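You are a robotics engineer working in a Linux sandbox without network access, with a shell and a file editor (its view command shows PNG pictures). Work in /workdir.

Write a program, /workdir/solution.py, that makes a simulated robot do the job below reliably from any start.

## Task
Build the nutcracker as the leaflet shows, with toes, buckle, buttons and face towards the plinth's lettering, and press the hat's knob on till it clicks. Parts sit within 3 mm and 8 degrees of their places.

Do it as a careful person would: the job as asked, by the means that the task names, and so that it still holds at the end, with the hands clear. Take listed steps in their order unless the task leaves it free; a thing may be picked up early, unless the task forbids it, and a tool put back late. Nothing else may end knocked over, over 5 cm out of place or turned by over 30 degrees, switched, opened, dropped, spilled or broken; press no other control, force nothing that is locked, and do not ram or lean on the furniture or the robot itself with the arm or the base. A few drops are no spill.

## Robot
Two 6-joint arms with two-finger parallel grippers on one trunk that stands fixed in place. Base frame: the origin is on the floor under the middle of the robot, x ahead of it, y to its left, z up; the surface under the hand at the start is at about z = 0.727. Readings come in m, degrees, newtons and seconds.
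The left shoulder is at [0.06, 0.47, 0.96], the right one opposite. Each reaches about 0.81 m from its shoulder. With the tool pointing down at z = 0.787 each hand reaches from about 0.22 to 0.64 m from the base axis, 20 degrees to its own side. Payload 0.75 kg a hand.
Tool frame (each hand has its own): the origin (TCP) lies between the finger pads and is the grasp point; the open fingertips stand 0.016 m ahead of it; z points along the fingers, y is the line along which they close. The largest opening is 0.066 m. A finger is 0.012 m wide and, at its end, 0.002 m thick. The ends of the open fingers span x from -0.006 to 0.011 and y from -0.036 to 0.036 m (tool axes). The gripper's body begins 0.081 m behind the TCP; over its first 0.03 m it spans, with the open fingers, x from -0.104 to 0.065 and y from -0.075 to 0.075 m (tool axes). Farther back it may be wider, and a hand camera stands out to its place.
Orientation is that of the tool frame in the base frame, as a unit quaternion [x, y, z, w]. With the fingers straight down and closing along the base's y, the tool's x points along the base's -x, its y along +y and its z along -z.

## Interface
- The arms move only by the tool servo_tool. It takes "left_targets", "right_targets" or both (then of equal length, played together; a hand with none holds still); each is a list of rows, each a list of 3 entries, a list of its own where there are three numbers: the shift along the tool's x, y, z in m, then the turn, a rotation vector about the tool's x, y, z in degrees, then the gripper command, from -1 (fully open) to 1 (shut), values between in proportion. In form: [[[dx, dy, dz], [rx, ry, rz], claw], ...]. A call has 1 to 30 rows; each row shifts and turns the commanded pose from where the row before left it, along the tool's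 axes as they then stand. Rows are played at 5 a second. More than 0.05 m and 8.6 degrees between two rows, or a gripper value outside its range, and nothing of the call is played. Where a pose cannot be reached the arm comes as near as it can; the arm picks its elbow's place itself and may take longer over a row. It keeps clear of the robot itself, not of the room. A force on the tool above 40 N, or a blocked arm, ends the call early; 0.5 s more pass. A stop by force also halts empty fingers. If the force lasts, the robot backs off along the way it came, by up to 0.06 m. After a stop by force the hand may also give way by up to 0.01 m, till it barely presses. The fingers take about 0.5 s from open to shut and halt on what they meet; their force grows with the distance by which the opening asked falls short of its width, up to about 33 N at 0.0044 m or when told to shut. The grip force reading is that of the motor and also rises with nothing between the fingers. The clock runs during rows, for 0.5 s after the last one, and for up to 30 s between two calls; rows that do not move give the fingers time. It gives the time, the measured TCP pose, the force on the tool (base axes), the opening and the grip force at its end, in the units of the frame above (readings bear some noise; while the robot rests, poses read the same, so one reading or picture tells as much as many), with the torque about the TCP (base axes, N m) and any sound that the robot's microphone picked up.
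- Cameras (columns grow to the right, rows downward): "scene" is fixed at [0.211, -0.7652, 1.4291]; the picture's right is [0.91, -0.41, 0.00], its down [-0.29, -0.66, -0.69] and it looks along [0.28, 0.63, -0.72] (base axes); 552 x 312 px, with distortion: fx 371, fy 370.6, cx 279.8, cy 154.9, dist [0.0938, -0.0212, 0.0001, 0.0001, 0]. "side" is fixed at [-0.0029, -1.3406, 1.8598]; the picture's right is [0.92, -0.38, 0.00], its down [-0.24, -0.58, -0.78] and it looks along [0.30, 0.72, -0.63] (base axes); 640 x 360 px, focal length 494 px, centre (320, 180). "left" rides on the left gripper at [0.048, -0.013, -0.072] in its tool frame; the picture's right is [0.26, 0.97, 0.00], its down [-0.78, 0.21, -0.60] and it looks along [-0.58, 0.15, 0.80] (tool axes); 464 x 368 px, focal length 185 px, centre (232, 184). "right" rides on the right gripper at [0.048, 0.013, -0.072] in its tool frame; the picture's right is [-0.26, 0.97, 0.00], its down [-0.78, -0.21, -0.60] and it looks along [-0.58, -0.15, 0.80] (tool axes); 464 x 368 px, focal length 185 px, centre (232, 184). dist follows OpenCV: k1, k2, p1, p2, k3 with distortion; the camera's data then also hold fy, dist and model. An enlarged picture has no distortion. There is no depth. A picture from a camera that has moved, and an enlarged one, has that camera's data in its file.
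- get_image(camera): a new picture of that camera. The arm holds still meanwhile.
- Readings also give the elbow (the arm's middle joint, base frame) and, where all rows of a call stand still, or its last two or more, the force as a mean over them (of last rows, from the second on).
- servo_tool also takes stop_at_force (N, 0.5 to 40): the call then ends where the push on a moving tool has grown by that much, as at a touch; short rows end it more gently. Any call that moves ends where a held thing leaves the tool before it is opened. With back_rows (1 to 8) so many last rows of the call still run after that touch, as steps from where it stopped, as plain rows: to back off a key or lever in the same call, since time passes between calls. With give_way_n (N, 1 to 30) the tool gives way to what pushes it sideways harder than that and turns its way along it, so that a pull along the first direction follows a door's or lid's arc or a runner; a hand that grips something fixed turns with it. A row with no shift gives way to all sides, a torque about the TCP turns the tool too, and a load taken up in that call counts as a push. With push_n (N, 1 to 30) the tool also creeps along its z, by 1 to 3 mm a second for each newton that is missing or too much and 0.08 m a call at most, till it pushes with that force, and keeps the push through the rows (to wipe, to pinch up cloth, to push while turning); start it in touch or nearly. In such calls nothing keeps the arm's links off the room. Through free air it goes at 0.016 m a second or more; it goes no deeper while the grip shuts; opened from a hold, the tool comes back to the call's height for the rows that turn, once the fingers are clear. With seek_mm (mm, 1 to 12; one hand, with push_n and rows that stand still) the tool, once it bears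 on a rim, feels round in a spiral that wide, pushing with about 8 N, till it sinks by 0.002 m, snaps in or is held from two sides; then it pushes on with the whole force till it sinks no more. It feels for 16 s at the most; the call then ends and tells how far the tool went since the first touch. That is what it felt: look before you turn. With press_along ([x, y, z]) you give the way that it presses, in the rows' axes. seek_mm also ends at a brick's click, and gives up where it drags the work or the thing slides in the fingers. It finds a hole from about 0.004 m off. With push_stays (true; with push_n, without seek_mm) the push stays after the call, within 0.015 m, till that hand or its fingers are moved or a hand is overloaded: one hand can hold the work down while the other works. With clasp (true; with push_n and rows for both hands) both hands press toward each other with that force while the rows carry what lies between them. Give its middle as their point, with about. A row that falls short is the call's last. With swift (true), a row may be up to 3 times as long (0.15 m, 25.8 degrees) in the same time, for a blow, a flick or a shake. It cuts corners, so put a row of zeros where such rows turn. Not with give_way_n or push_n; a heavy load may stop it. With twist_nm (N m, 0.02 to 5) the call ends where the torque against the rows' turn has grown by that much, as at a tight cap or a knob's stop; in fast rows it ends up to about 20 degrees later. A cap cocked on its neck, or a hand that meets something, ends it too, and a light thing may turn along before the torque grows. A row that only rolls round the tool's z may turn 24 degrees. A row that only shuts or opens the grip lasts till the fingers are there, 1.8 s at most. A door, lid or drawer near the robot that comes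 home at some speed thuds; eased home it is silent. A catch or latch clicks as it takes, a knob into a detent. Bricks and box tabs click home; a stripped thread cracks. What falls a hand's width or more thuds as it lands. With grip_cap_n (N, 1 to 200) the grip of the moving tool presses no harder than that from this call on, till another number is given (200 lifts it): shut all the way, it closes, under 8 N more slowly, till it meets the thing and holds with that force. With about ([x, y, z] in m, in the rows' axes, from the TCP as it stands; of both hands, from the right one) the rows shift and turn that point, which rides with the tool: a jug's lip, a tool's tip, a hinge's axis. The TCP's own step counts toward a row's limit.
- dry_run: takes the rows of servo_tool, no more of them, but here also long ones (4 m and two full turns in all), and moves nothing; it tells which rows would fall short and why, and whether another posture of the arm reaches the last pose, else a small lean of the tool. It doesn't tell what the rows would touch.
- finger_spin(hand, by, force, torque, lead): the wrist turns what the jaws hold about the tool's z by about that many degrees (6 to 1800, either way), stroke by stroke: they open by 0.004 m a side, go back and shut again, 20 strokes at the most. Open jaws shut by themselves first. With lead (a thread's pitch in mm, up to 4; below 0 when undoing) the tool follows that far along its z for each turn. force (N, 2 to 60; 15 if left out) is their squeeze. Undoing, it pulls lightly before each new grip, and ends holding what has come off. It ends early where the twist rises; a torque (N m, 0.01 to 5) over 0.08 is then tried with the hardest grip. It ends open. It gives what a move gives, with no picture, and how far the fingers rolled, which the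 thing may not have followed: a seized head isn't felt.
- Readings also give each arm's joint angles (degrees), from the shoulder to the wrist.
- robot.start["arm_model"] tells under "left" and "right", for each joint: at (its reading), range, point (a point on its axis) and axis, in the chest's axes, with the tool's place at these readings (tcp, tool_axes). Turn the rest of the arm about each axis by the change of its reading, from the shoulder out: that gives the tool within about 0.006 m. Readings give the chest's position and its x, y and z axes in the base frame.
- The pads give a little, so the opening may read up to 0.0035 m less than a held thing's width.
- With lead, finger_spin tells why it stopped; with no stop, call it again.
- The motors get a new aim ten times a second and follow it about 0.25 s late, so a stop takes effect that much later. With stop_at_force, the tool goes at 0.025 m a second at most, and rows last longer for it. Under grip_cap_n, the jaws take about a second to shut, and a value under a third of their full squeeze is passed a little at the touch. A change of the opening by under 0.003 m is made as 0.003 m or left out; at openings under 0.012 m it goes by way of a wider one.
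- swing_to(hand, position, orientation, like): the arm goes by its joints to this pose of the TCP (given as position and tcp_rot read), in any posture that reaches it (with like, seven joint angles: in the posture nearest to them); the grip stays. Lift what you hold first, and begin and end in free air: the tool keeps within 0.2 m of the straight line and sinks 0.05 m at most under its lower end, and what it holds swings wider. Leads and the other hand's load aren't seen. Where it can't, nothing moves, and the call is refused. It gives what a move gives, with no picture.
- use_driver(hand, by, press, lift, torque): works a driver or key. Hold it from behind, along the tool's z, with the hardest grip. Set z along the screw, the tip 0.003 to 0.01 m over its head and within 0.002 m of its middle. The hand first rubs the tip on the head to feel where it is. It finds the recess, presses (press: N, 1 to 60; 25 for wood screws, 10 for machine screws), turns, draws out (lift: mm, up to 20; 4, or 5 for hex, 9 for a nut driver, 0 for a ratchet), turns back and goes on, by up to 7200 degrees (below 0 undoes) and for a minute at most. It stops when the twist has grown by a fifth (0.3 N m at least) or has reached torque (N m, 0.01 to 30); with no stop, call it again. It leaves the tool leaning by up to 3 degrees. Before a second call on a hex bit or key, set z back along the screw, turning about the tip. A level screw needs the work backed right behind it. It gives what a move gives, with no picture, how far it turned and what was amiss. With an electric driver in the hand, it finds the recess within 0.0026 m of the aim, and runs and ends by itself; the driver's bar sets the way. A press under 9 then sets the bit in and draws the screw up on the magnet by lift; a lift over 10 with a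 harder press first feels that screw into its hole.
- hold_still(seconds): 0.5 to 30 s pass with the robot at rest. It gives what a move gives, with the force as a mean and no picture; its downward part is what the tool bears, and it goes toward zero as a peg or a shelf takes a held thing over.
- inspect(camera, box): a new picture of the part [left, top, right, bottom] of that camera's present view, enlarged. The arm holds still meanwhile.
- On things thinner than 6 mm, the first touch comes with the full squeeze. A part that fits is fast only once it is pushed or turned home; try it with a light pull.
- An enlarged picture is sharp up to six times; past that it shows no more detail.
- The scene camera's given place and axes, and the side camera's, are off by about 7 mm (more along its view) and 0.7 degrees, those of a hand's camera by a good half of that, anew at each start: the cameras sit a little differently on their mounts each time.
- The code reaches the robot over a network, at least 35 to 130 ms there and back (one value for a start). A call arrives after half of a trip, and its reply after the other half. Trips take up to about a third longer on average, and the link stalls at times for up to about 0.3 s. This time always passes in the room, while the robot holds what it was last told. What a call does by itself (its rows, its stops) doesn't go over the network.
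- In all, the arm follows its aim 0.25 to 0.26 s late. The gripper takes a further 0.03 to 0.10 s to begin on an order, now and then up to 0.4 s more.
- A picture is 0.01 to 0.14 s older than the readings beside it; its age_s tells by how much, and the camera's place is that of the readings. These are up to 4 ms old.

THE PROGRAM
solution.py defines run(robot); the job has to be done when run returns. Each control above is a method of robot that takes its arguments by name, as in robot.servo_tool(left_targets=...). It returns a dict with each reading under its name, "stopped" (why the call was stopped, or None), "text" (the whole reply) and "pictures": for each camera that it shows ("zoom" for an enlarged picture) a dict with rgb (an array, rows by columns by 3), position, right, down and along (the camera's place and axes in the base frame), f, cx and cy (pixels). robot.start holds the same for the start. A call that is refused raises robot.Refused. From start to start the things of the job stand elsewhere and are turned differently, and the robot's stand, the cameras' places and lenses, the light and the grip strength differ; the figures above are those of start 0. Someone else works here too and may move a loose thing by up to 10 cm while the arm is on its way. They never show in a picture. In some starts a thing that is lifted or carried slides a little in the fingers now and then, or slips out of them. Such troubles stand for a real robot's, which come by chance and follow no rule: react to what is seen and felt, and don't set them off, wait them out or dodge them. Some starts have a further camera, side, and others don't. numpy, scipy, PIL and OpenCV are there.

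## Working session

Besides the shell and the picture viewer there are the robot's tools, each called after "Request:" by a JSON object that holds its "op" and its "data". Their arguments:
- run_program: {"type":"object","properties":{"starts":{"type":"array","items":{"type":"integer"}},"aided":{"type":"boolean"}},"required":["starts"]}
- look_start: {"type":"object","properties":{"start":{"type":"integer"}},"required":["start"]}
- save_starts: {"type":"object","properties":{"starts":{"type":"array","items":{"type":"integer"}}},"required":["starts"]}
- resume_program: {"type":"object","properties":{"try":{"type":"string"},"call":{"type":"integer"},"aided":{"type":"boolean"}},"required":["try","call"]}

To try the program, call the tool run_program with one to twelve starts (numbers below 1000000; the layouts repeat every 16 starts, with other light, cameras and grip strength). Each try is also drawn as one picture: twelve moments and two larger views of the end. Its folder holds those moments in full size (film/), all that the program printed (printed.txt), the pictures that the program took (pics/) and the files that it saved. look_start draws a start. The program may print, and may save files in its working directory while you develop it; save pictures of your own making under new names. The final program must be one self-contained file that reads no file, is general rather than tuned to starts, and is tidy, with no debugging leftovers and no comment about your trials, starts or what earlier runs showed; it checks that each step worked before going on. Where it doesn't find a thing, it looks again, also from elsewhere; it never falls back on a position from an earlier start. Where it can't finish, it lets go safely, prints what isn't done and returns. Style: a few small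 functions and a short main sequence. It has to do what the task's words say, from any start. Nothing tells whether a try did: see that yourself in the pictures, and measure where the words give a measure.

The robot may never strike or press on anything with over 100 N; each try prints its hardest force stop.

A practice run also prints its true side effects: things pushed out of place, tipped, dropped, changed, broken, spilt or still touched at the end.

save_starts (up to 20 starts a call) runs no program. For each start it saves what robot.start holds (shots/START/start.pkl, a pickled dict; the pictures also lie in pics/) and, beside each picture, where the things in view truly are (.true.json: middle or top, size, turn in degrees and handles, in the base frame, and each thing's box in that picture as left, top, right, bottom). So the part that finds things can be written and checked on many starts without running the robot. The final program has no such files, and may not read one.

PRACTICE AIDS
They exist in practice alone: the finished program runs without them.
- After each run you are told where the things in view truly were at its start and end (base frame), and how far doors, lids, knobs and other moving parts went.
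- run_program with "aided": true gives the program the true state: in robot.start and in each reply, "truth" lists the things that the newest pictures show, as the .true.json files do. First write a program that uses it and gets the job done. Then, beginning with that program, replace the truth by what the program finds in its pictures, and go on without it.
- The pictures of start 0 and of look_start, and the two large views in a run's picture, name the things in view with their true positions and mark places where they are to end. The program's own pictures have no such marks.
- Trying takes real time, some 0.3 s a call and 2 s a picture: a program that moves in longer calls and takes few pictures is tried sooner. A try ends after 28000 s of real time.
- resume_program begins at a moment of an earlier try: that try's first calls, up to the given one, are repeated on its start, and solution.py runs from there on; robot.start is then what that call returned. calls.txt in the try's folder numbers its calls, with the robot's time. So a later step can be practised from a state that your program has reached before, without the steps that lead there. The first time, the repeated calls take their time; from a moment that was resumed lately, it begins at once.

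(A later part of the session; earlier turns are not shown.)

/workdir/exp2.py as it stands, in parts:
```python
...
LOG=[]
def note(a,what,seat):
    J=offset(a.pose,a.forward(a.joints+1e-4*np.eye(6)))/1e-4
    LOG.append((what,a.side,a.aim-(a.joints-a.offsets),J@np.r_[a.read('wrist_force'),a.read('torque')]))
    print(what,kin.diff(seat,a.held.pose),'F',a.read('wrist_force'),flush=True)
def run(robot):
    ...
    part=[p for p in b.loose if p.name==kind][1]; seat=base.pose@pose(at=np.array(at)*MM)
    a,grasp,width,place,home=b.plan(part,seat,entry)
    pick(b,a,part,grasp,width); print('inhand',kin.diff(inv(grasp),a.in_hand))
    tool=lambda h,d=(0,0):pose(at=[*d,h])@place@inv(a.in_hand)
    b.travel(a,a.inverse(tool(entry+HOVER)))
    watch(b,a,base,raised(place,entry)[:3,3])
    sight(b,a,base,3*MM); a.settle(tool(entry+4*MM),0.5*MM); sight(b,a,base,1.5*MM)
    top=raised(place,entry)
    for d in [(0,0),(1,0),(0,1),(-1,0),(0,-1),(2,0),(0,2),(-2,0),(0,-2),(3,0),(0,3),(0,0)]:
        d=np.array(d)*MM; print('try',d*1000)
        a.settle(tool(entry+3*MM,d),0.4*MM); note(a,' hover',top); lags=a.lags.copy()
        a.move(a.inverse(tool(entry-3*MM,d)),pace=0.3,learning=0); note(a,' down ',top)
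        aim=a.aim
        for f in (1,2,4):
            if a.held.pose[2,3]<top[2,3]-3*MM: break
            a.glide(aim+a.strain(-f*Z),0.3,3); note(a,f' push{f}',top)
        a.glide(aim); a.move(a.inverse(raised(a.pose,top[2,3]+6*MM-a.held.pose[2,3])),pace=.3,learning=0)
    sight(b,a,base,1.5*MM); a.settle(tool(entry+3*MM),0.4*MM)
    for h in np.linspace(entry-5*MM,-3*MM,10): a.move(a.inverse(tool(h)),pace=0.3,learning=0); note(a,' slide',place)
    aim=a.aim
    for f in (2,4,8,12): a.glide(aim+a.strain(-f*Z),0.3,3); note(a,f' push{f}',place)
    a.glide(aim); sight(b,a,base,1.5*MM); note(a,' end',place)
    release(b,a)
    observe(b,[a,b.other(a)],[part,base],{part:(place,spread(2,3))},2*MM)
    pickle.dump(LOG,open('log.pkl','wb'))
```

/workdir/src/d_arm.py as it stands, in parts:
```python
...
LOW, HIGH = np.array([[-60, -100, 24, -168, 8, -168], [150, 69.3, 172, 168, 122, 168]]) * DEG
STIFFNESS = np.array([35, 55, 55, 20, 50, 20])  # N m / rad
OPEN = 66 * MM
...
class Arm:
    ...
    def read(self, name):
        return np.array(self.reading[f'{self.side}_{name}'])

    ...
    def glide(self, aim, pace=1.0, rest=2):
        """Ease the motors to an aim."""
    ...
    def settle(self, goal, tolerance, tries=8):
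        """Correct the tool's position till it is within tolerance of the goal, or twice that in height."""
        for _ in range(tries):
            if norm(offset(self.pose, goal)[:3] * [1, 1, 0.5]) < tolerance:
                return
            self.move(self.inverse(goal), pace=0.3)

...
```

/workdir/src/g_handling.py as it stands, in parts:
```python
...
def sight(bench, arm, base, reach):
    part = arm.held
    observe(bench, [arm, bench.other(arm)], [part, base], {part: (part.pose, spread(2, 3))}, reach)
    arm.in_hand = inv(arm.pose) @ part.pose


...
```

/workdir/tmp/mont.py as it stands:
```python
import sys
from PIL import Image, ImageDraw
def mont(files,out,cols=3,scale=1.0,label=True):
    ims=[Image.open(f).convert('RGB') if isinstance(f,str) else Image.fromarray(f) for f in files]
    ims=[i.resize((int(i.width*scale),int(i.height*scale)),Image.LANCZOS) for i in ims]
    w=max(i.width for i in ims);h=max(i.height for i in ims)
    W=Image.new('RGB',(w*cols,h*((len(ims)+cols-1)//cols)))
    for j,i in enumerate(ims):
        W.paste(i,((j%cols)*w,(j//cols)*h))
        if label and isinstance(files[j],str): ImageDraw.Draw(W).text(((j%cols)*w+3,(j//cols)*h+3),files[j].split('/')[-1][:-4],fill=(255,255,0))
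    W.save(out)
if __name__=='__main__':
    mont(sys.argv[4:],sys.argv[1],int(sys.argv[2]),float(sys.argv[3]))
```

Request:
{"op": "run_program", "data": {"starts": [0], "aided": true}}

```text
start 0: the program crashed; ended at 406 s after 301 calls; force stops 1, the hardest at 40 N; side effects: nut boot is still touched; picture: runs/015_start0/film.png
truly, at the start (base frame, m): green plinth middle [0.448, -0.062, 0.801], turned -98.0 degrees; black boot middle [0.615, 0.224, 0.76], turned 9.0 degrees; white leg middle [0.469, 0.086, 0.759], turned -98.0 degrees; black boot middle [0.515, 0.076, 0.76], turned -3.0 degrees; white leg middle [0.333, 0.151, 0.759], turned -113.0 degrees; belted coat skirt middle [0.622, 0.148, 0.756], turned -21.0 degrees; red chest middle [0.542, -0.226, 0.772], turned -164.0 degrees; red arm middle [0.252, -0.418, 0.766], turned -154.0 degrees; red arm middle [0.582, -0.322, 0.766], turned 20.0 degrees; painted head middle [0.396, -0.197, 0.765], turned 39.0 degrees; tall black hat middle [0.308, -0.144, 0.763], turned 136.0 degrees; blue drum middle [0.554, 0.251, 0.757], turned -44.0 degrees; gold hat knob middle [0.355, -0.054, 0.747], turned -75.0 degrees; grey project board middle [0.448, -0.062, 0.733], turned -98.0 degrees
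truly, at the end (base frame, m): green plinth middle [0.445, -0.061, 0.801], turned -97.0 degrees; black boot middle [0.615, 0.224, 0.76], turned 9.0 degrees; white leg middle [0.469, 0.086, 0.759], turned -98.0 degrees; black boot middle [0.449, -0.049, 0.79], turned -84.0 degrees; white leg middle [0.333, 0.151, 0.759], turned -113.0 degrees; belted coat skirt middle [0.622, 0.148, 0.756], turned -21.0 degrees; red chest middle [0.542, -0.226, 0.772], turned -164.0 degrees; red arm middle [0.252, -0.418, 0.766], turned -154.0 degrees; red arm middle [0.582, -0.322, 0.766], turned 20.0 degrees; painted head middle [0.396, -0.197, 0.765], turned 39.0 degrees; tall black hat middle [0.308, -0.144, 0.763], turned 136.0 degrees; blue drum middle [0.554, 0.251, 0.757], turned -44.0 degrees; gold hat knob middle [0.357, -0.054, 0.747], turned 13.0 degrees; grey project board middle [0.448, -0.062, 0.733], turned -98.0 degrees; nutcracker leaflet middle [0.788, -0.233, 0.859], turned -81.0 degrees
-2.7  6.2]
try [3. 0.]
 hover [ 2.47 -0.01  2.07  0.04  0.14  0.05] F [ 6.1 -4.9 -1.1]
 down  [ 3.85 -0.04 -3.25  0.13  0.06  0.08] F [-1.9  1.8  1.7]
try [0. 3.]
 hover [-0.47  2.91  3.14  0.03  0.26 -0.07] F [ 8.4 -8.4 -1.4]
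 down  [ 0.81  3.64 -2.87 -0.01 -0.04  0.3 ] F [ 1.9 -1.6  1.8]
 push1 [-0.17  4.3  -7.22  0.22  0.39  0.32] F [-2.4  3.2  5.5]
try [0. 0.]
 hover [-0.35 -0.76  2.88 -0.06  0.04  0.  ] F [ 4.6 -4.6 -1.4]
 down  [-0.75  0.24 -1.96  0.06  0.08 -0.09] F [ 1.  -0.4  1.4]
 push1 [-1.22  1.17 -7.1   0.22  0.23 -0.14] F [ 1.  -0.4  5.1]
obs6 ['boot:0.28', 'plinth:0.55'] [ 3.94 -2.38  2.3  -2.33 -0.72 -1.56] [ 4.92 -1.9  -0.57 -0.18 -0.17 -0.84] [ 1.14  0.17  0.96 -0.5  -0.09 -0.82] sd [0.08 0.1  0.09]
 slide [-0.37  1.11 87.35  0.19 -0.01 -0.08] F [-4.4  3.4  0. ]
 slide [ 0.55  0.29 80.84  0.13 -0.15 -0.2 ] F [ 1.  -1.   2.1]
 slide [ 0.13  0.37 70.1   0.15 -0.16 -0.18] F [ 1.5 -1.   2.4]
 slide [ 0.3   0.64 59.75  0.17 -0.17 -0.17] F [ 1.4 -1.3  1.5]
 slide [ 0.88  0.19 49.62  0.19 -0.23 -0.31] F [ 0.5 -0.5  1.3]
 slide [ 0.89  0.07 39.37  0.21 -0.13  0.01] F [ 1.3 -0.7  1.5]
 slide [ 1.04  0.2  29.24  0.16 -0.28 -0.1 ] F [ 1.4 -1.1  1.2]
 slide [ 1.22  0.32 17.98  0.25 -0.15  0.04] F [ 0.5 -1.7  1.4]
 slide [ 1.31  0.09  8.34  0.1  -0.19 -0.02] F [ 2.3 -1.3  2.1]
 slide [ 1.   -0.25 -1.17  0.04 -0.38  0.22] F [ 1.8 -0.9  2.4]
 push2 [ 0.12  0.34 -5.2  -0.02 -0.36  0.05] F [-2.   2.3 13.1]
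 push4 [ 0.01  0.33 -5.42 -0.02 -0.21  0.  ] F [-2.1  2.3 20.4]
 push8 [-0.06  0.93 -8.05 -0.1  -0.03  0.28] F [ 4.  -2.4 34.7]
Traceback (most recent call last):
  File "/workdir/exp2.py", line 32, in run
    for f in (2,4,8,12): a.glide(aim+a.strain(-f*Z),0.3,3); note(a,f' push{f}',place)
                         ~~~~~~~^^^^^^^^^^^^^^^^^^^^^^^^^^
  File "/workdir/src/d_arm.py", line 145, in glide
    self.play(self.aim + share[:, None] * (aim - self.aim))
    ~~~~~~~~~^^^^^^^^^^^^^^^^^^^^^^^^^^^^^^^^^^^^^^^^^^^^^^
  File "/workdir/src/d_arm.py", line 133, in play
    raise Trouble(f'the {self.side} arm was stopped: {self.reading["stopped"]}')
dev.Trouble: the left arm was stopped: stopped in row 3 (left hand): the force on the tool passed its limit at 40 N (the readings are from after the stop); the commanded pose is now the measured one
```

```bash
cd /workdir && head -60 runs/015_start0/printed.txt; cd runs/015_start0; python3 ../../tmp/mont.py ../../tmp/a.png 3 0.8 obs001.jpg obs002.jpg obs003.jpg;  python3 ../../tmp/mont.py ../../tmp/b.png 2 0.7 obs005.jpg obs006.jpg
```

```text
mount [-0.85 -2.39  0.75  0.67 -0.18 -0.02] [ 0.02 -0.04 -0.52  0.04  0.01  0.16]
mount [ 3.23 -1.51 -7.06 -0.09  0.09 -0.01] [-0.31 -0.49  0.38 -0.28 -0.03  0.02]
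plinth [ 1.66 -3.25 -0.37  0.    0.   -0.3 ] [array([ 0.13,  0.03, -0.07,  0.38, -1.3 ,  3.02]), array([ 0.2 ,  0.22, -0.13, -1.84,  0.3 , -1.53])] res [0.62 0.6  0.92 0.12 0.1  0.09]
plan boot:L40(1.2) home
obs1 ['boot:0.70'] [ 1.37  1.38  0.15  0.18 -0.42  2.77] sd [0.1  0.04 0.06]
obs2 ['boot:0.62'] [-0.22  0.1   0.58  0.08 -0.03  0.79] sd [0.06 0.04 0.03]
grip 0.024 0.0236 33.2
obs3 ['boot:0.56'] [-0.08 -0.01 -0.4   0.7   0.04 -1.45] sd [0.05 0.03 0.04]
inhand [-0.07  0.51 -0.03  0.41  0.03  1.5 ]
obs4 ['boot:0.66', 'plinth:0.80'] [-0.19 -0.32  0.14  0.02  0.43 -0.67] [-0.24 -0.25 -0.18 -0.06 -0.09  0.04] [ 0.34 -0.73 -0.76 -0.03 -0.07 -0.07] sd [0.05 0.05 0.05]
obs5 ['boot:0.66', 'plinth:0.83'] [-0.15  0.12 -0.06  0.13 -0.02  0.11] [-0.11  0.25 -0.22 -0.1  -0.06  0.11] [ 0.4  -0.71 -0.67 -0.06 -0.07 -0.05] sd [0.05 0.05 0.05]
try [0. 0.]
 hover [-0.59 -0.37  3.37 -0.22  0.1  -0.28] F [ 6.2 -7.1 -1.4]
 down  [-0.44  0.82 -5.18  0.31  0.09  0.17] F [-2.9  2.6  0.3]
try [1. 0.]
 hover [ 2.07 -1.18  4.71 -0.23 -0.3   0.03] F [-1.8  2.6  0.8]
 down  [ 2.28 -1.95 -0.09 -0.56 -0.22  0.27] F [ 1.5 -1.7  6.6]
 push1 [ 2.35 -2.05 -0.09 -0.72 -0.31  0.05] F [ 1.9 -1.2  9.2]
 push2 [ 2.28 -2.02 -0.09 -0.67  0.09  0.41] F [-2.4  2.7 14.4]
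 push4 [ -6.13   6.77 -38.36   2.95   1.7   -0.38] F [ 4.  -2.7  4.5]
try [0. 1.]
 hover [ 0.15  1.24  2.65  0.1   0.19 -0.05] F [ 7.8 -6.8 -0.8]
 down  [-0.76  1.32 -5.88  0.12 -0.13  0.08] F [-0.5  0.4  1.7]
try [-1.  0.]
 hover [-1.56  0.49  3.27  0.01  0.23  0.28] F [ 6.5 -5.8 -1.1]
 down  [-0.85 -0.04 -3.54 -0.12 -0.14  0.25] F [-0.4 -0.4  1.5]
try [ 0. -1.]
 hover [-0.06 -1.04  2.39 -0.03 -0.09  0.13] F [-7.7  5.2 -0.5]
 down  [ 0.19 -0.73 -3.35  0.11 -0.12  0.07] F [ 2.1 -1.1  2.6]
try [2. 0.]
 hover [2.16 0.07 2.78 0.01 0.17 0.12] F [ 2.5 -2.8 -2.5]
 down  [ 1.76 -0.55 -1.44 -0.05  0.18 -0.05] F [-0.1  0.8  1.4]
 push1 [ 0.95  0.54 -6.9   0.38  0.53  0.18] F [0.  0.8 3.9]
try [0. 2.]
 hover [-0.14  1.77  2.65 -0.04 -0.08 -0.29] F [-3.4  2.6  0.2]
 down  [-1.58  1.23  0.54 -0.29  0.17 -0.29] F [ 0.7 -0.9  2.7]
 push1 [-2.77  3.09 -8.25  0.4   0.77 -0.07] F [-4.2  5.2  4.9]
try [-2.  0.]
 hover [-1.82  0.06  2.67 -0.05 -0.12  0.06] F [-4.   4.  -0.6]
 down  [-1.86  0.09 -3.36  0.12 -0.18 -0.08] F [-2.4  1.7  0.7]
try [ 0. -2.]
 hover [-0.88 -1.98  2.68 -0.06  0.19 -0.06] F [ 2.4 -1.9 -1.8]
 down  [ 0.27 -3.11 -1.61 -0.31  0.04  0.26] F [-1.6  1.9  1.7]
 push1 [-0.19 -1.93 -6.86  0.1   0.3   0.26] F [ 2.2 -2.7  6.2]
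try [3. 0.]
 hover [ 2.47 -0.01  2.07  0.04  0.14  0.05] F [ 6.1 -4.9 -1.1]
 down  [ 3.85 -0.04 -3.25  0.13  0.06  0.08] F [-1.9  1.8  1.7]
try [0. 3.]
 hover [-0.47  2.91  3.14  0.03  0.26 -0.07] F [ 8.4 -8.4 -1.4]
 down  [ 0.81  3.64 -2.87 -0.01 -0.04  0.3 ] F [ 1.9 -1.6  1.8]
 push1 [-0.17  4.3  -7.22  0.22  0.39  0.32] F [-2.4  3.2  5.5]
try [0. 0.]
 hover [-0.35 -0.76  2.88 -0.06  0.04  0.  ] F [ 4.6 -4.6 -1.4]
 down  [-0.75  0.24 -1.96  0.06  0.08 -0.09] F [ 1.  -0.4  1.4]
 push1 [-1.22  1.17 -7.1   0.22  0.23 -0.14] F [ 1.  -0.4  5.1]
obs6 ['boot:0.28', 'plinth:0.55'] [ 3.94 -2.38  2.3  -2.33 -0.72 -1.56] [ 4.92 -1.9  -0.57 -0.18 -0.17 -0.84] [ 1.14  0.17  0.96 -0.5  -0.09 -0.82] sd [0.08 0.1  0.09]
 slide [-0.37  1.11 87.35  0.19 -0.01 -0.08] F [-4.4  3.4  0. ]
 slide [ 0.55  0.29 80.84  0.13 -0.15 -0.2 ] F [ 1.  -1.   2.1]
 slide [ 0.13  0.37 70.1   0.15 -0.16 -0.18] F [ 1.5 -1.   2.4]
 slide [ 0.3   0.64 59.75  0.17 -0.17 -0.17] F [ 1.4 -1.3  1.5]
```

View /workdir/tmp/a.png

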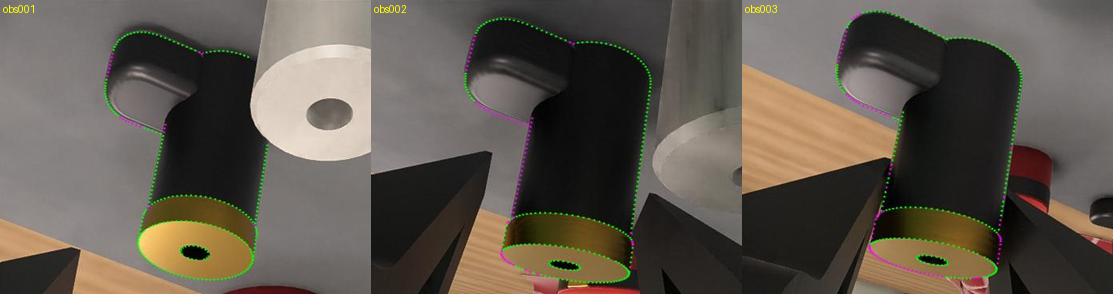

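View /workdir/tmp/b.png

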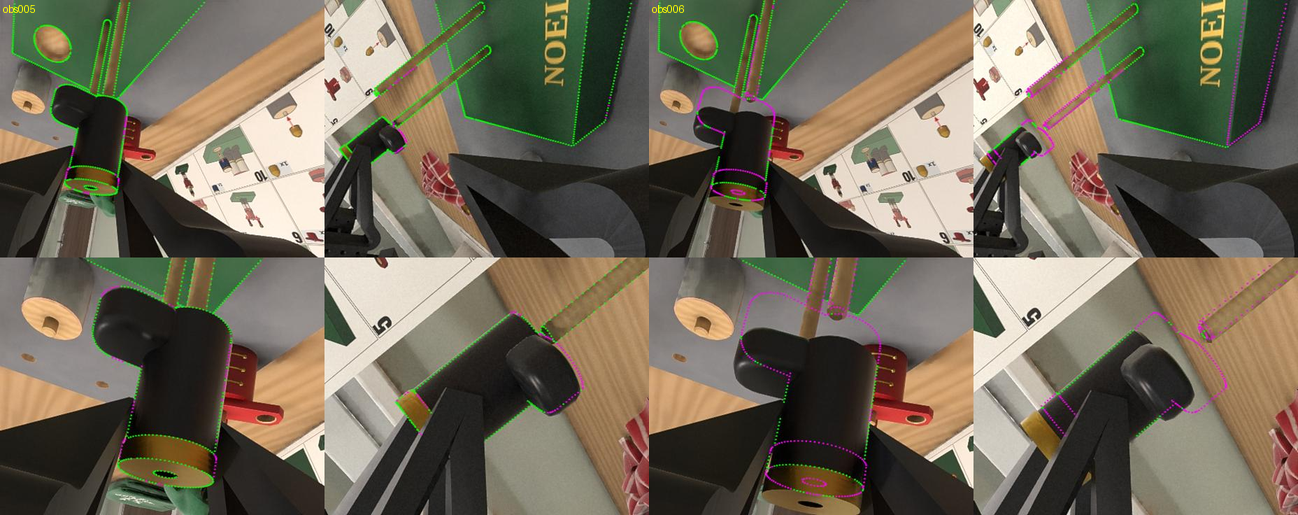

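```bash
cd /workdir && sed -i 's/STIFFNESS = np.array(\[35, 55, 55, 20, 50, 20\])/STIFFNESS = np.array([130, 200, 200, 70, 100, 50])/' src/d_arm.py && python3 - <<'E'
s=open('exp2.py').read()
s=s.replace("a.settle(tool(entry+3*MM,d),0.4*MM); note","a.settle(tool(entry+3*MM,d),0.4*MM); sight(b,a,base,1.5*MM); note")
s=s.replace("    print(what,kin","    pickle.dump(LOG,open('log.pkl','wb'))\n    print(what,kin")
s=s.replace("(3,0),(0,3),","(1.1,1.1),(-1.1,1.1),(-1.1,-1.1),(1.1,-1.1),")
s=s.replace("    a.glide(aim); sight(b,a,base,1.5*MM); note(a,' end',place)","""    aim2=a.aim
    for j in range(6):
        for sg in (1,-1): a.glide(aim2+sg*np.eye(6)[j]*[.5,.3,.4,1,1,1.5][j]*DEG,0.3,3); note(a,f' j{j}',place)
    a.glide(aim); sight(b,a,base,1.5*MM); note(a,' end',place)""")
open('exp2.py','w').write(s)
E
cat > tmp/k1.py <<'E'
from dev import *
import matplotlib
E
./py tmp/k1.py 2>&1 | tail -1
```

```text
ModuleNotFoundError: No module named 'matplotlib'
```

Request:
{"op": "run_program", "data": {"starts": [0], "aided": true}}

```text
start 0: the program crashed; ended at 439 s after 413 calls; force stops 1, the hardest at 40 N; side effects: nut boot is still touched; picture: runs/016_start0/film.png
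truly, at the start (base frame, m): green plinth middle [0.448, -0.062, 0.801], turned -98.0 degrees; black boot middle [0.615, 0.224, 0.76], turned 9.0 degrees; white leg middle [0.469, 0.086, 0.759], turned -98.0 degrees; black boot middle [0.515, 0.076, 0.76], turned -3.0 degrees; white leg middle [0.333, 0.151, 0.759], turned -113.0 degrees; belted coat skirt middle [0.622, 0.148, 0.756], turned -21.0 degrees; red chest middle [0.542, -0.226, 0.772], turned -164.0 degrees; red arm middle [0.252, -0.418, 0.766], turned -154.0 degrees; red arm middle [0.582, -0.322, 0.766], turned 20.0 degrees; painted head middle [0.396, -0.197, 0.765], turned 39.0 degrees; tall black hat middle [0.308, -0.144, 0.763], turned 136.0 degrees; blue drum middle [0.554, 0.251, 0.757], turned -44.0 degrees; gold hat knob middle [0.355, -0.054, 0.747], turned -75.0 degrees; grey project board middle [0.448, -0.062, 0.733], turned -98.0 degrees
truly, at the end (base frame, m): green plinth middle [0.459, -0.071, 0.801], turned -102.0 degrees; black boot middle [0.615, 0.224, 0.76], turned 9.0 degrees; white leg middle [0.469, 0.086, 0.759], turned -98.0 degrees; black boot middle [0.464, -0.06, 0.872], turned -91.0 degrees; white leg middle [0.334, 0.15, 0.759], turned -113.0 degrees; belted coat skirt middle [0.622, 0.148, 0.756], turned -21.0 degrees; red chest middle [0.542, -0.226, 0.772], turned -164.0 degrees; red arm middle [0.252, -0.418, 0.766], turned -154.0 degrees; red arm middle [0.582, -0.322, 0.766], turned 20.0 degrees; painted head middle [0.396, -0.197, 0.765], turned 39.0 degrees; tall black hat middle [0.308, -0.144, 0.763], turned 136.0 degrees; blue drum middle [0.554, 0.251, 0.757], turned -44.0 degrees; gold hat knob middle [0.354, -0.055, 0.747], turned -168.0 degrees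; grey project board middle [0.448, -0.063, 0.733], turned -98.0 degrees; nutcracker leaflet middle [0.788, -0.233, 0.859], turned -81.0 degrees
 -2.81  0.23 -0.09 -0.11] F [-8.6  7.7 -0.9]
 push1 [ 1.83 -0.82 -2.5   0.04 -0.32 -0.28] F [-1.1  1.2  1. ]
 push2 [ 0.74 -0.83 -7.15  0.34  0.23 -0.4 ] F [-4.8  4.3  1.2]
try [0. 0.]
obs19 ['boot:0.33', 'plinth:0.83'] [-0.52 -0.29 -0.13 -0.4   0.58 -0.44] [ 0.52 -1.58 -0.5  -0.16 -0.07 -0.12] [ 0.18 -0.49 -1.03 -0.07 -0.18 -0.26] sd [0.06 0.06 0.07]
 hover [-0.93  0.9   2.66 -0.35  0.47 -0.63] F [ 9.8 -8.5  0.4]
 down  [ 1.04 -0.03 -1.11 -0.3  -0.29 -0.09] F [ 2.4 -2.   1.4]
 push1 [ 0.31  2.35 -5.88  0.41  0.04  0.03] F [-7.   6.6 -0.1]
obs20 ['boot:0.34', 'plinth:0.81'] [0.24 0.19 0.22 0.   0.06 0.24] [ 0.27 -0.96 -0.43 -0.18 -0.04 -0.06] [ 0.26 -0.74 -1.02 -0.05 -0.18 -0.18] sd [0.06 0.06 0.07]
 slide [ 0.79 -0.12 92.7  -0.3  -0.23  0.15] F [ 1.9 -1.7  1.4]
 slide [ 0.61 -1.04 87.49 -0.71 -0.02  0.44] F [-0.8  1.1  6.7]
 slide [ 0.36 -2.7  79.88 -1.04 -0.45  0.18] F [-0.6  0.7  5.7]
 slide [ 1.71 -4.48 79.42 -1.66 -0.61  0.34] F [-1.8  2.6 13.2]
 slide [ 3.97 -6.66 78.59 -2.61 -0.87  0.63] F [-1.8  4.1 17.9]
 slide [ 4.98 -8.7  73.62 -2.93 -0.94  1.35] F [-3.7  6.3 19.1]
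 slide [  6.61 -10.59  73.39  -3.59  -1.49   1.39] F [-4.1  7.6 25.1]
 slide [  8.58 -12.48  72.35  -4.26  -1.63   1.81] F [-4.4  8.6 29.1]
 slide [ 10.67 -14.35  72.12  -4.88  -1.68   2.26] F [-12.1  16.6  33.1]
Traceback (most recent call last):
  File "/workdir/exp2.py", line 31, in run
    for h in np.linspace(entry-5*MM,-3*MM,10): a.move(a.inverse(tool(h)),pace=0.3,learning=0); note(a,' slide',place)
                                               ~~~~~~^^^^^^^^^^^^^^^^^^^^^^^^^^^^^^^^^^^^^^^^
  File "/workdir/src/d_arm.py", line 151, in move
    self.glide(joints - self.offsets + self.lags[each], pace, rest)
    ~~~~~~~~~~^^^^^^^^^^^^^^^^^^^^^^^^^^^^^^^^^^^^^^^^^^^^^^^^^^^^^
  File "/workdir/src/d_arm.py", line 145, in glide
    self.play(self.aim + share[:, None] * (aim - self.aim))
    ~~~~~~~~~^^^^^^^^^^^^^^^^^^^^^^^^^^^^^^^^^^^^^^^^^^^^^^
  File "/workdir/src/d_arm.py", line 133, in play
    raise Trouble(f'the {self.side} arm was stopped: {self.reading["stopped"]}')
dev.Trouble: the left arm was stopped: stopped in row 3 (left hand): the force on the tool passed its limit at 40 N (the readings are from after the stop); the commanded pose is now the measured one
```

```bash
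cd /workdir && grep -v -e '^obs' -e slide runs/016_start0/printed.txt | sed -n '7,85p' | awk '{$1=$1};1' | sed -E 's/\[ ?([^ ]+ [^ ]+ [^ ]+) [^]]*\] F/\1 F/' ; grep '^obs' runs/016_start0/printed.txt | cut -c1-80 | tail -16
```

```text
try [0. 0.]
hover 0.01 -0.19 3.32 F [ 6.7 -6.7 -0.9]
down 1.02 -1.12 -0.61 F [-7.9 8.8 2.3]
push1 0.95 -2.07 -1.1 F [ 2.9 -2.3 6.6]
push2 0.53 -1.87 -1.51 F [-3.9 4.6 3.8]
push4 -0.87 0.64 -12.61 F [-6.6 6.3 0.3]
try [1. 0.]
hover 1.58 -2.07 2.81 F [-7.5 7. -0.7]
down 2.08 0.5 -2.89 F [ 9.7 -9.2 -0.7]
push1 1.66 0.06 -4.09 F [ 9.6 -7.9 0.4]
try [0. 1.]
hover -0.01 0.97 1.77 F [-7.5 6.3 -0.2]
down -0.48 0.83 -1.34 F [-6.9 6.7 -0.1]
push1 -0.13 0.88 -4.25 F [-5.8 5.1 -0.4]
try [-1. 0.]
hover -1.25 -0.9 3.05 F [ 9. -9. -0.9]
down -1.93 1.6 -5.73 F [-7.3 6.4 -0.1]
try [ 0. -1.]
hover -0.15 -1.55 4.84 F [0.8 1.3 1. ]
down 0.28 -1.59 -2.38 F [ 0.2 -1.1 2.5]
push1 -0.64 -0.54 -7.74 F [-5.7 5.2 1.1]
try [2. 0.]
hover 2.4 -0.04 3.53 F [-0.4 0. -2.4]
down 2.16 -1.12 -3.09 F [-2.8 2.7 0.7]
try [0. 2.]
hover -1.06 2.25 3.07 F [ 9.3 -8.8 -1.1]
down 0.69 1.49 -3.27 F [-8.4 7.1 -0.3]
try [-2. 0.]
hover -0.93 -0.02 1.37 F [ 3.6 -5.2 -2.2]
down -2.9 0.07 -1.83 F [ 5.6 -4.7 -1.3]
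push1 -2.78 0.61 -5.45 F [ 9.1 -8.9 -1.2]
try [ 0. -2.]
hover -0.78 -1.72 1.98 F [-7.3 6.2 -0.3]
down 0.95 -2.76 0.71 F [ 1.8 -1.2 2.2]
push1 0.35 -1.4 -5.36 F [-1.2 0.2 -0.2]
try [1.1 1.1]
hover 0.44 0.52 2.79 F [-5.8 5. 0.1]
down 0.47 1.2 -6.47 F [ 1.2 -2.4 1.6]
try [-1.1 1.1]
hover -0.84 0.65 3. F [10. -8.8 -1.6]
down -2.22 1.48 -5.56 F [-1.6 2.1 3.4]
try [-1.1 -1.1]
hover -1.03 -0.85 1.86 F [ 9.4 -8.3 -0.6]
down -1.61 0.1 -6.49 F [-5.7 6.1 -1.4]
try [ 1.1 -1.1]
hover 1.36 -0.74 2.95 F [10.4 -8.3 -0.4]
down 1.96 -0.4 -2.81 F [-8.6 7.7 -0.9]
push1 1.83 -0.82 -2.5 F [-1.1 1.2 1. ]
push2 0.74 -0.83 -7.15 F [-4.8 4.3 1.2]
try [0. 0.]
hover -0.93 0.9 2.66 F [ 9.8 -8.5 0.4]
down 1.04 -0.03 -1.11 F [ 2.4 -2. 1.4]
push1 0.31 2.35 -5.88 F [-7. 6.6 -0.1]
Traceback (most recent call last):
File "<frozen runpy>", line 203, in _run_module_as_main
File "<frozen runpy>", line 88, in _run_code
File "/workdir/exp2.py", line 31, in run
~~~~~~^^^^^^^^^^^^^^^^^^^^^^^^^^^^^^^^^^^^^^^^
File "/workdir/src/d_arm.py", line 151, in move
self.glide(joints - self.offsets + self.lags[each], pace, rest)
~~~~~~~~~~^^^^^^^^^^^^^^^^^^^^^^^^^^^^^^^^^^^^^^^^^^^^^^^^^^^^^
File "/workdir/src/d_arm.py", line 145, in glide
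self.play(self.aim + share[:, None] * (aim - self.aim))
~~~~~~~~~^^^^^^^^^^^^^^^^^^^^^^^^^^^^^^^^^^^^^^^^^^^^^^
File "/workdir/src/d_arm.py", line 133, in play
raise Trouble(f'the {self.side} arm was stopped: {self.reading["stopped"]}')
dev.Trouble: the left arm was stopped: stopped in row 3 (left hand): the force on the tool passed its limit at 40 N (the readings are from after the stop); the commanded pose is now the measured one
obs5 ['boot:0.64', 'plinth:0.83'] [ 0.28  2.19  0.14 -0.42  0.06  9.69] [-0.26 -
obs6 ['boot:0.65', 'plinth:0.83'] [ 0.02 -0.09 -0.07  0.01 -0.31  0.75] [-0.    
obs7 ['boot:0.26', 'plinth:0.82'] [ 0.72 -1.08 -0.29  0.72 -0.36 -1.01] [ 0.24 -
obs8 ['boot:0.33', 'plinth:0.82'] [-0.77  0.18 -0.65 -0.91  0.22 -1.08] [ 0.06 -
obs9 ['boot:0.33', 'plinth:0.83'] [-0.03  0.08 -0.14  0.03 -0.02  0.49] [ 0.36 -
obs10 ['boot:0.33', 'plinth:0.82'] [ 0.14 -0.06  0.07  0.11 -0.15 -0.58] [-0.07 
obs11 ['boot:0.31', 'plinth:0.83'] [ 0.68 -0.12  0.1   0.21 -0.38  0.16] [ 0.58 
obs12 ['boot:0.32', 'plinth:0.82'] [-0.64  0.2  -0.02 -0.27  0.55  1.79] [ 0.37 
obs13 ['boot:0.31', 'plinth:0.83'] [ 0.18 -0.11  0.11  0.04 -0.1  -2.01] [ 0.54 
obs14 ['boot:0.32', 'plinth:0.83'] [-0.32  0.01 -0.14  0.01  0.07  0.29] [ 0.57 
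obs15 ['boot:0.32', 'plinth:0.82'] [ 0.18 -0.21  0.02 -0.08  0.17 -0.06] [ 0.64 
obs16 ['boot:0.32', 'plinth:0.83'] [ 0.01 -0.34  0.32 -0.09 -0.06  0.07] [ 0.51 
obs17 ['boot:0.32', 'plinth:0.83'] [ 0.06 -0.04 -0.24  0.02 -0.03 -0.4 ] [ 0.34 
obs18 ['boot:0.31', 'plinth:0.83'] [ 0.34  0.52 -0.04  0.5  -0.7   0.87] [ 0.74 
obs19 ['boot:0.33', 'plinth:0.83'] [-0.52 -0.29 -0.13 -0.4   0.58 -0.44] [ 0.52 
obs20 ['boot:0.34', 'plinth:0.81'] [0.24 0.19 0.22 0.   0.06 0.24] [ 0.27 -0.96 
```

```bash
cd /workdir/runs/016_start0; head -12 printed.txt | cut -c1-200; python3 ../../tmp/mont.py ../../tmp/b.png 2 0.7 obs004.jpg obs006.jpg obs007.jpg obs020.jpg
```

```text
mount [-0.62 -2.49  0.53  0.66 -0.19 -0.02] [-0.19  0.03 -0.31  0.02  0.03  0.16]
mount [ 3.48 -2.06 -7.06 -0.17  0.06 -0.  ] [-0.58  0.13  0.37 -0.14  0.    0.02]
plinth [ 1.21 -3.33 -0.55  0.    0.   -0.31] [array([ 0.16,  0.03, -0.  ,  0.37, -1.34,  3.07]), array([ 0.19,  0.13,  0.02, -1.8 ,  0.22, -1.65])] res [0.45 0.53 0.85 0.12 0.1  0.09]
plan boot:L40(1.2) home
obs1 ['boot:0.69'] [ 1.28  1.04 -0.21  0.   -0.49  2.16] sd [0.11 0.04 0.06]
obs2 ['boot:0.62'] [-0.18  0.16  0.36  0.01 -0.12  0.57] sd [0.07 0.04 0.03]
grip 0.024 0.0235 33.4
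obs3 ['boot:0.55'] [-0.35  0.34  0.19 -0.01 -0.22 -0.42] sd [0.06 0.03 0.04]
inhand [-0.55 -0.02 -0.3   0.49 -0.29  0.53]
obs4 ['boot:0.66', 'plinth:0.80'] [-0.48 -0.81  0.14  0.2   0.38 -1.01] [-0.12 -0.46 -0.02 -0.08 -0.12  0.01] [ 0.17 -0.05 -0.99 -0.02 -0.17 -0.06] sd [0.04 0.05 0.05]
obs5 ['boot:0.64', 'plinth:0.83'] [ 0.28  2.19  0.14 -0.42  0.06  9.69] [-0.26 -0.06  0.44 -0.01 -0.02  0.13] [-0.06  0.08 -1.45 -0.05 -0.31 -0.08] sd [0.05 0.05 0.07]
try [0. 0.]
```

View /workdir/tmp/b.png

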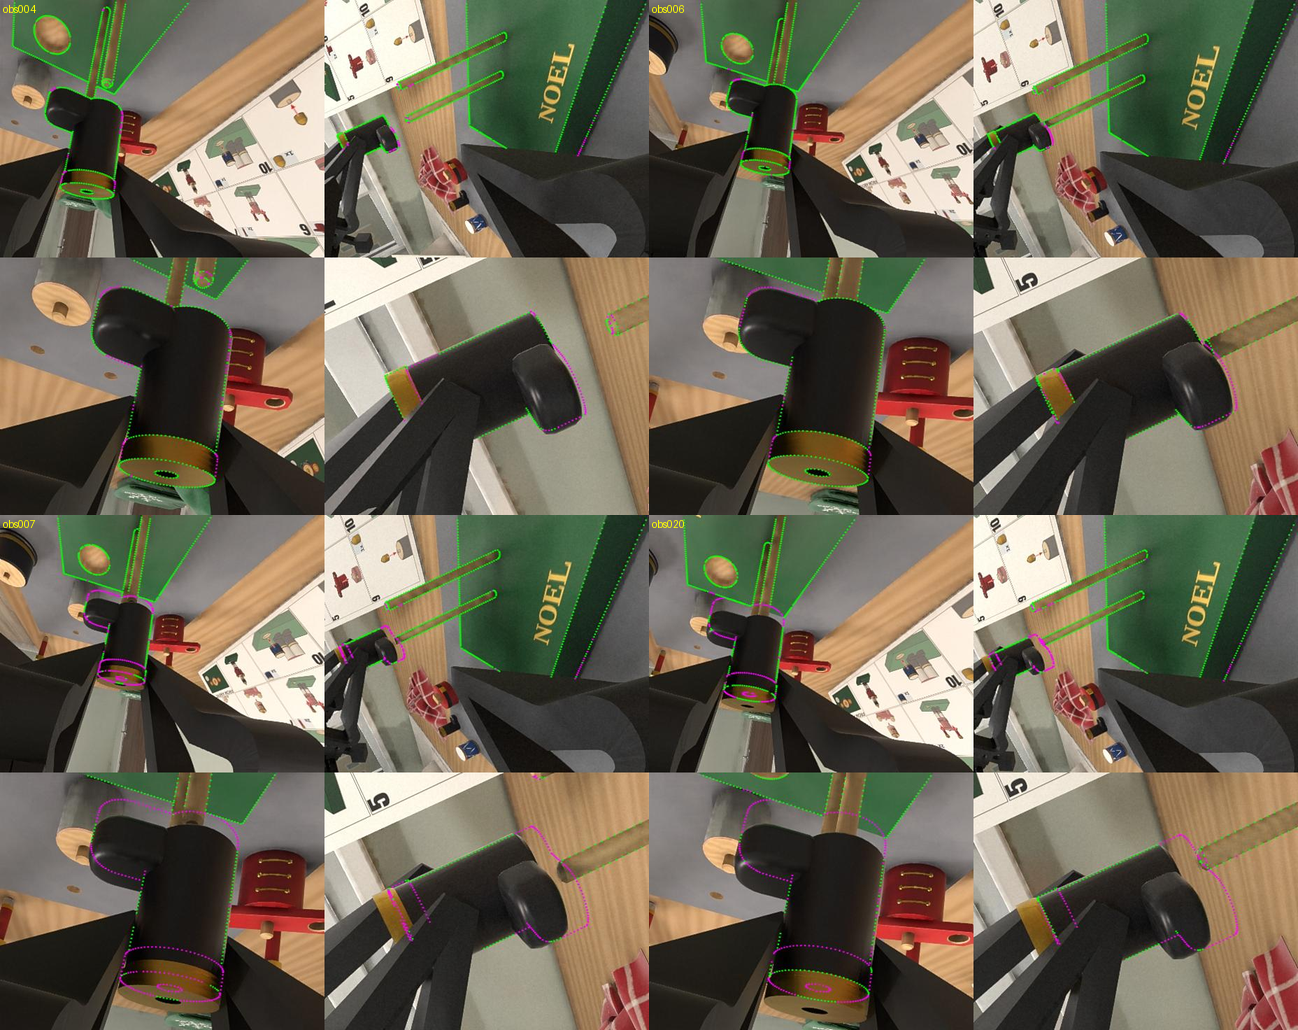

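```bash
cd /workdir && cat > tmp/k1.py <<'E'
from dev import *
L=pickle.load(open(sys.argv[1]+'/log.pkl','rb'))
d=np.array([l[2] for l in L]); t=np.array([l[3] for l in L])
ims=[]
for j in range(6):
    A=np.c_[d[:,j],np.ones(len(d))]; k=np.linalg.lstsq(A,t[:,j],rcond=None)[0]; print(j,k,'rms',np.std(A@k-t[:,j]),'range deg',np.degrees([d[:,j].min(),d[:,j].max()]),t[:,j].min(),t[:,j].max())
    im=np.full((250,250,3),255,np.uint8)
    for x,y in zip(d[:,j],t[:,j]): cv2.circle(im,(int(10+230*(x-d[:,j].min())/np.ptp(d[:,j])),int(240-230*(y-t[:,j].min())/np.ptp(t[:,j]))),2,(0,0,200),-1)
    ims.append(im)
mont(ims,'tmp/a.png',6)
E
./py tmp/k1.py runs/016_start0; grep -c . runs/016_start0/calls.txt; sed -n '170,175p' runs/016_start0/calls.txt | cut -c1-250
```

```text
0 [-100.1     0.09] rms 0.891447896709752 range deg [-0.24  0.32] -2.031600693744378 1.4339074063349908
1 [-165.18   -2.61] rms 2.680737813897538 range deg [-2.26  4.41] -19.91163472885018 1.5015903365830048
2 [-199.01    2.19] rms 1.8622118713852764 range deg [-0.11  2.39] -8.841853524570894 2.3845899035426834
3 [-75.28  -0.02] rms 0.27496755232339615 range deg [-1.56  0.4 ] -0.25534601807423424 2.5863321909547725
4 [-5.1   0.01] rms 1.3971881154050327 range deg [-1.22  0.2 ] -2.327732442570089 2.0133514321766315
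5 [-5.67 -0.01] rms 0.035395489348030405 range deg [-2.71  0.4 ] -0.055385421941225754 0.28664101058529895
413
170 238.8 s inspect
171 240.3 s servo_tool
172 241.7 s servo_tool
173 243.0 s servo_tool
174 244.4 s servo_tool
175 245.6 s servo_tool
```

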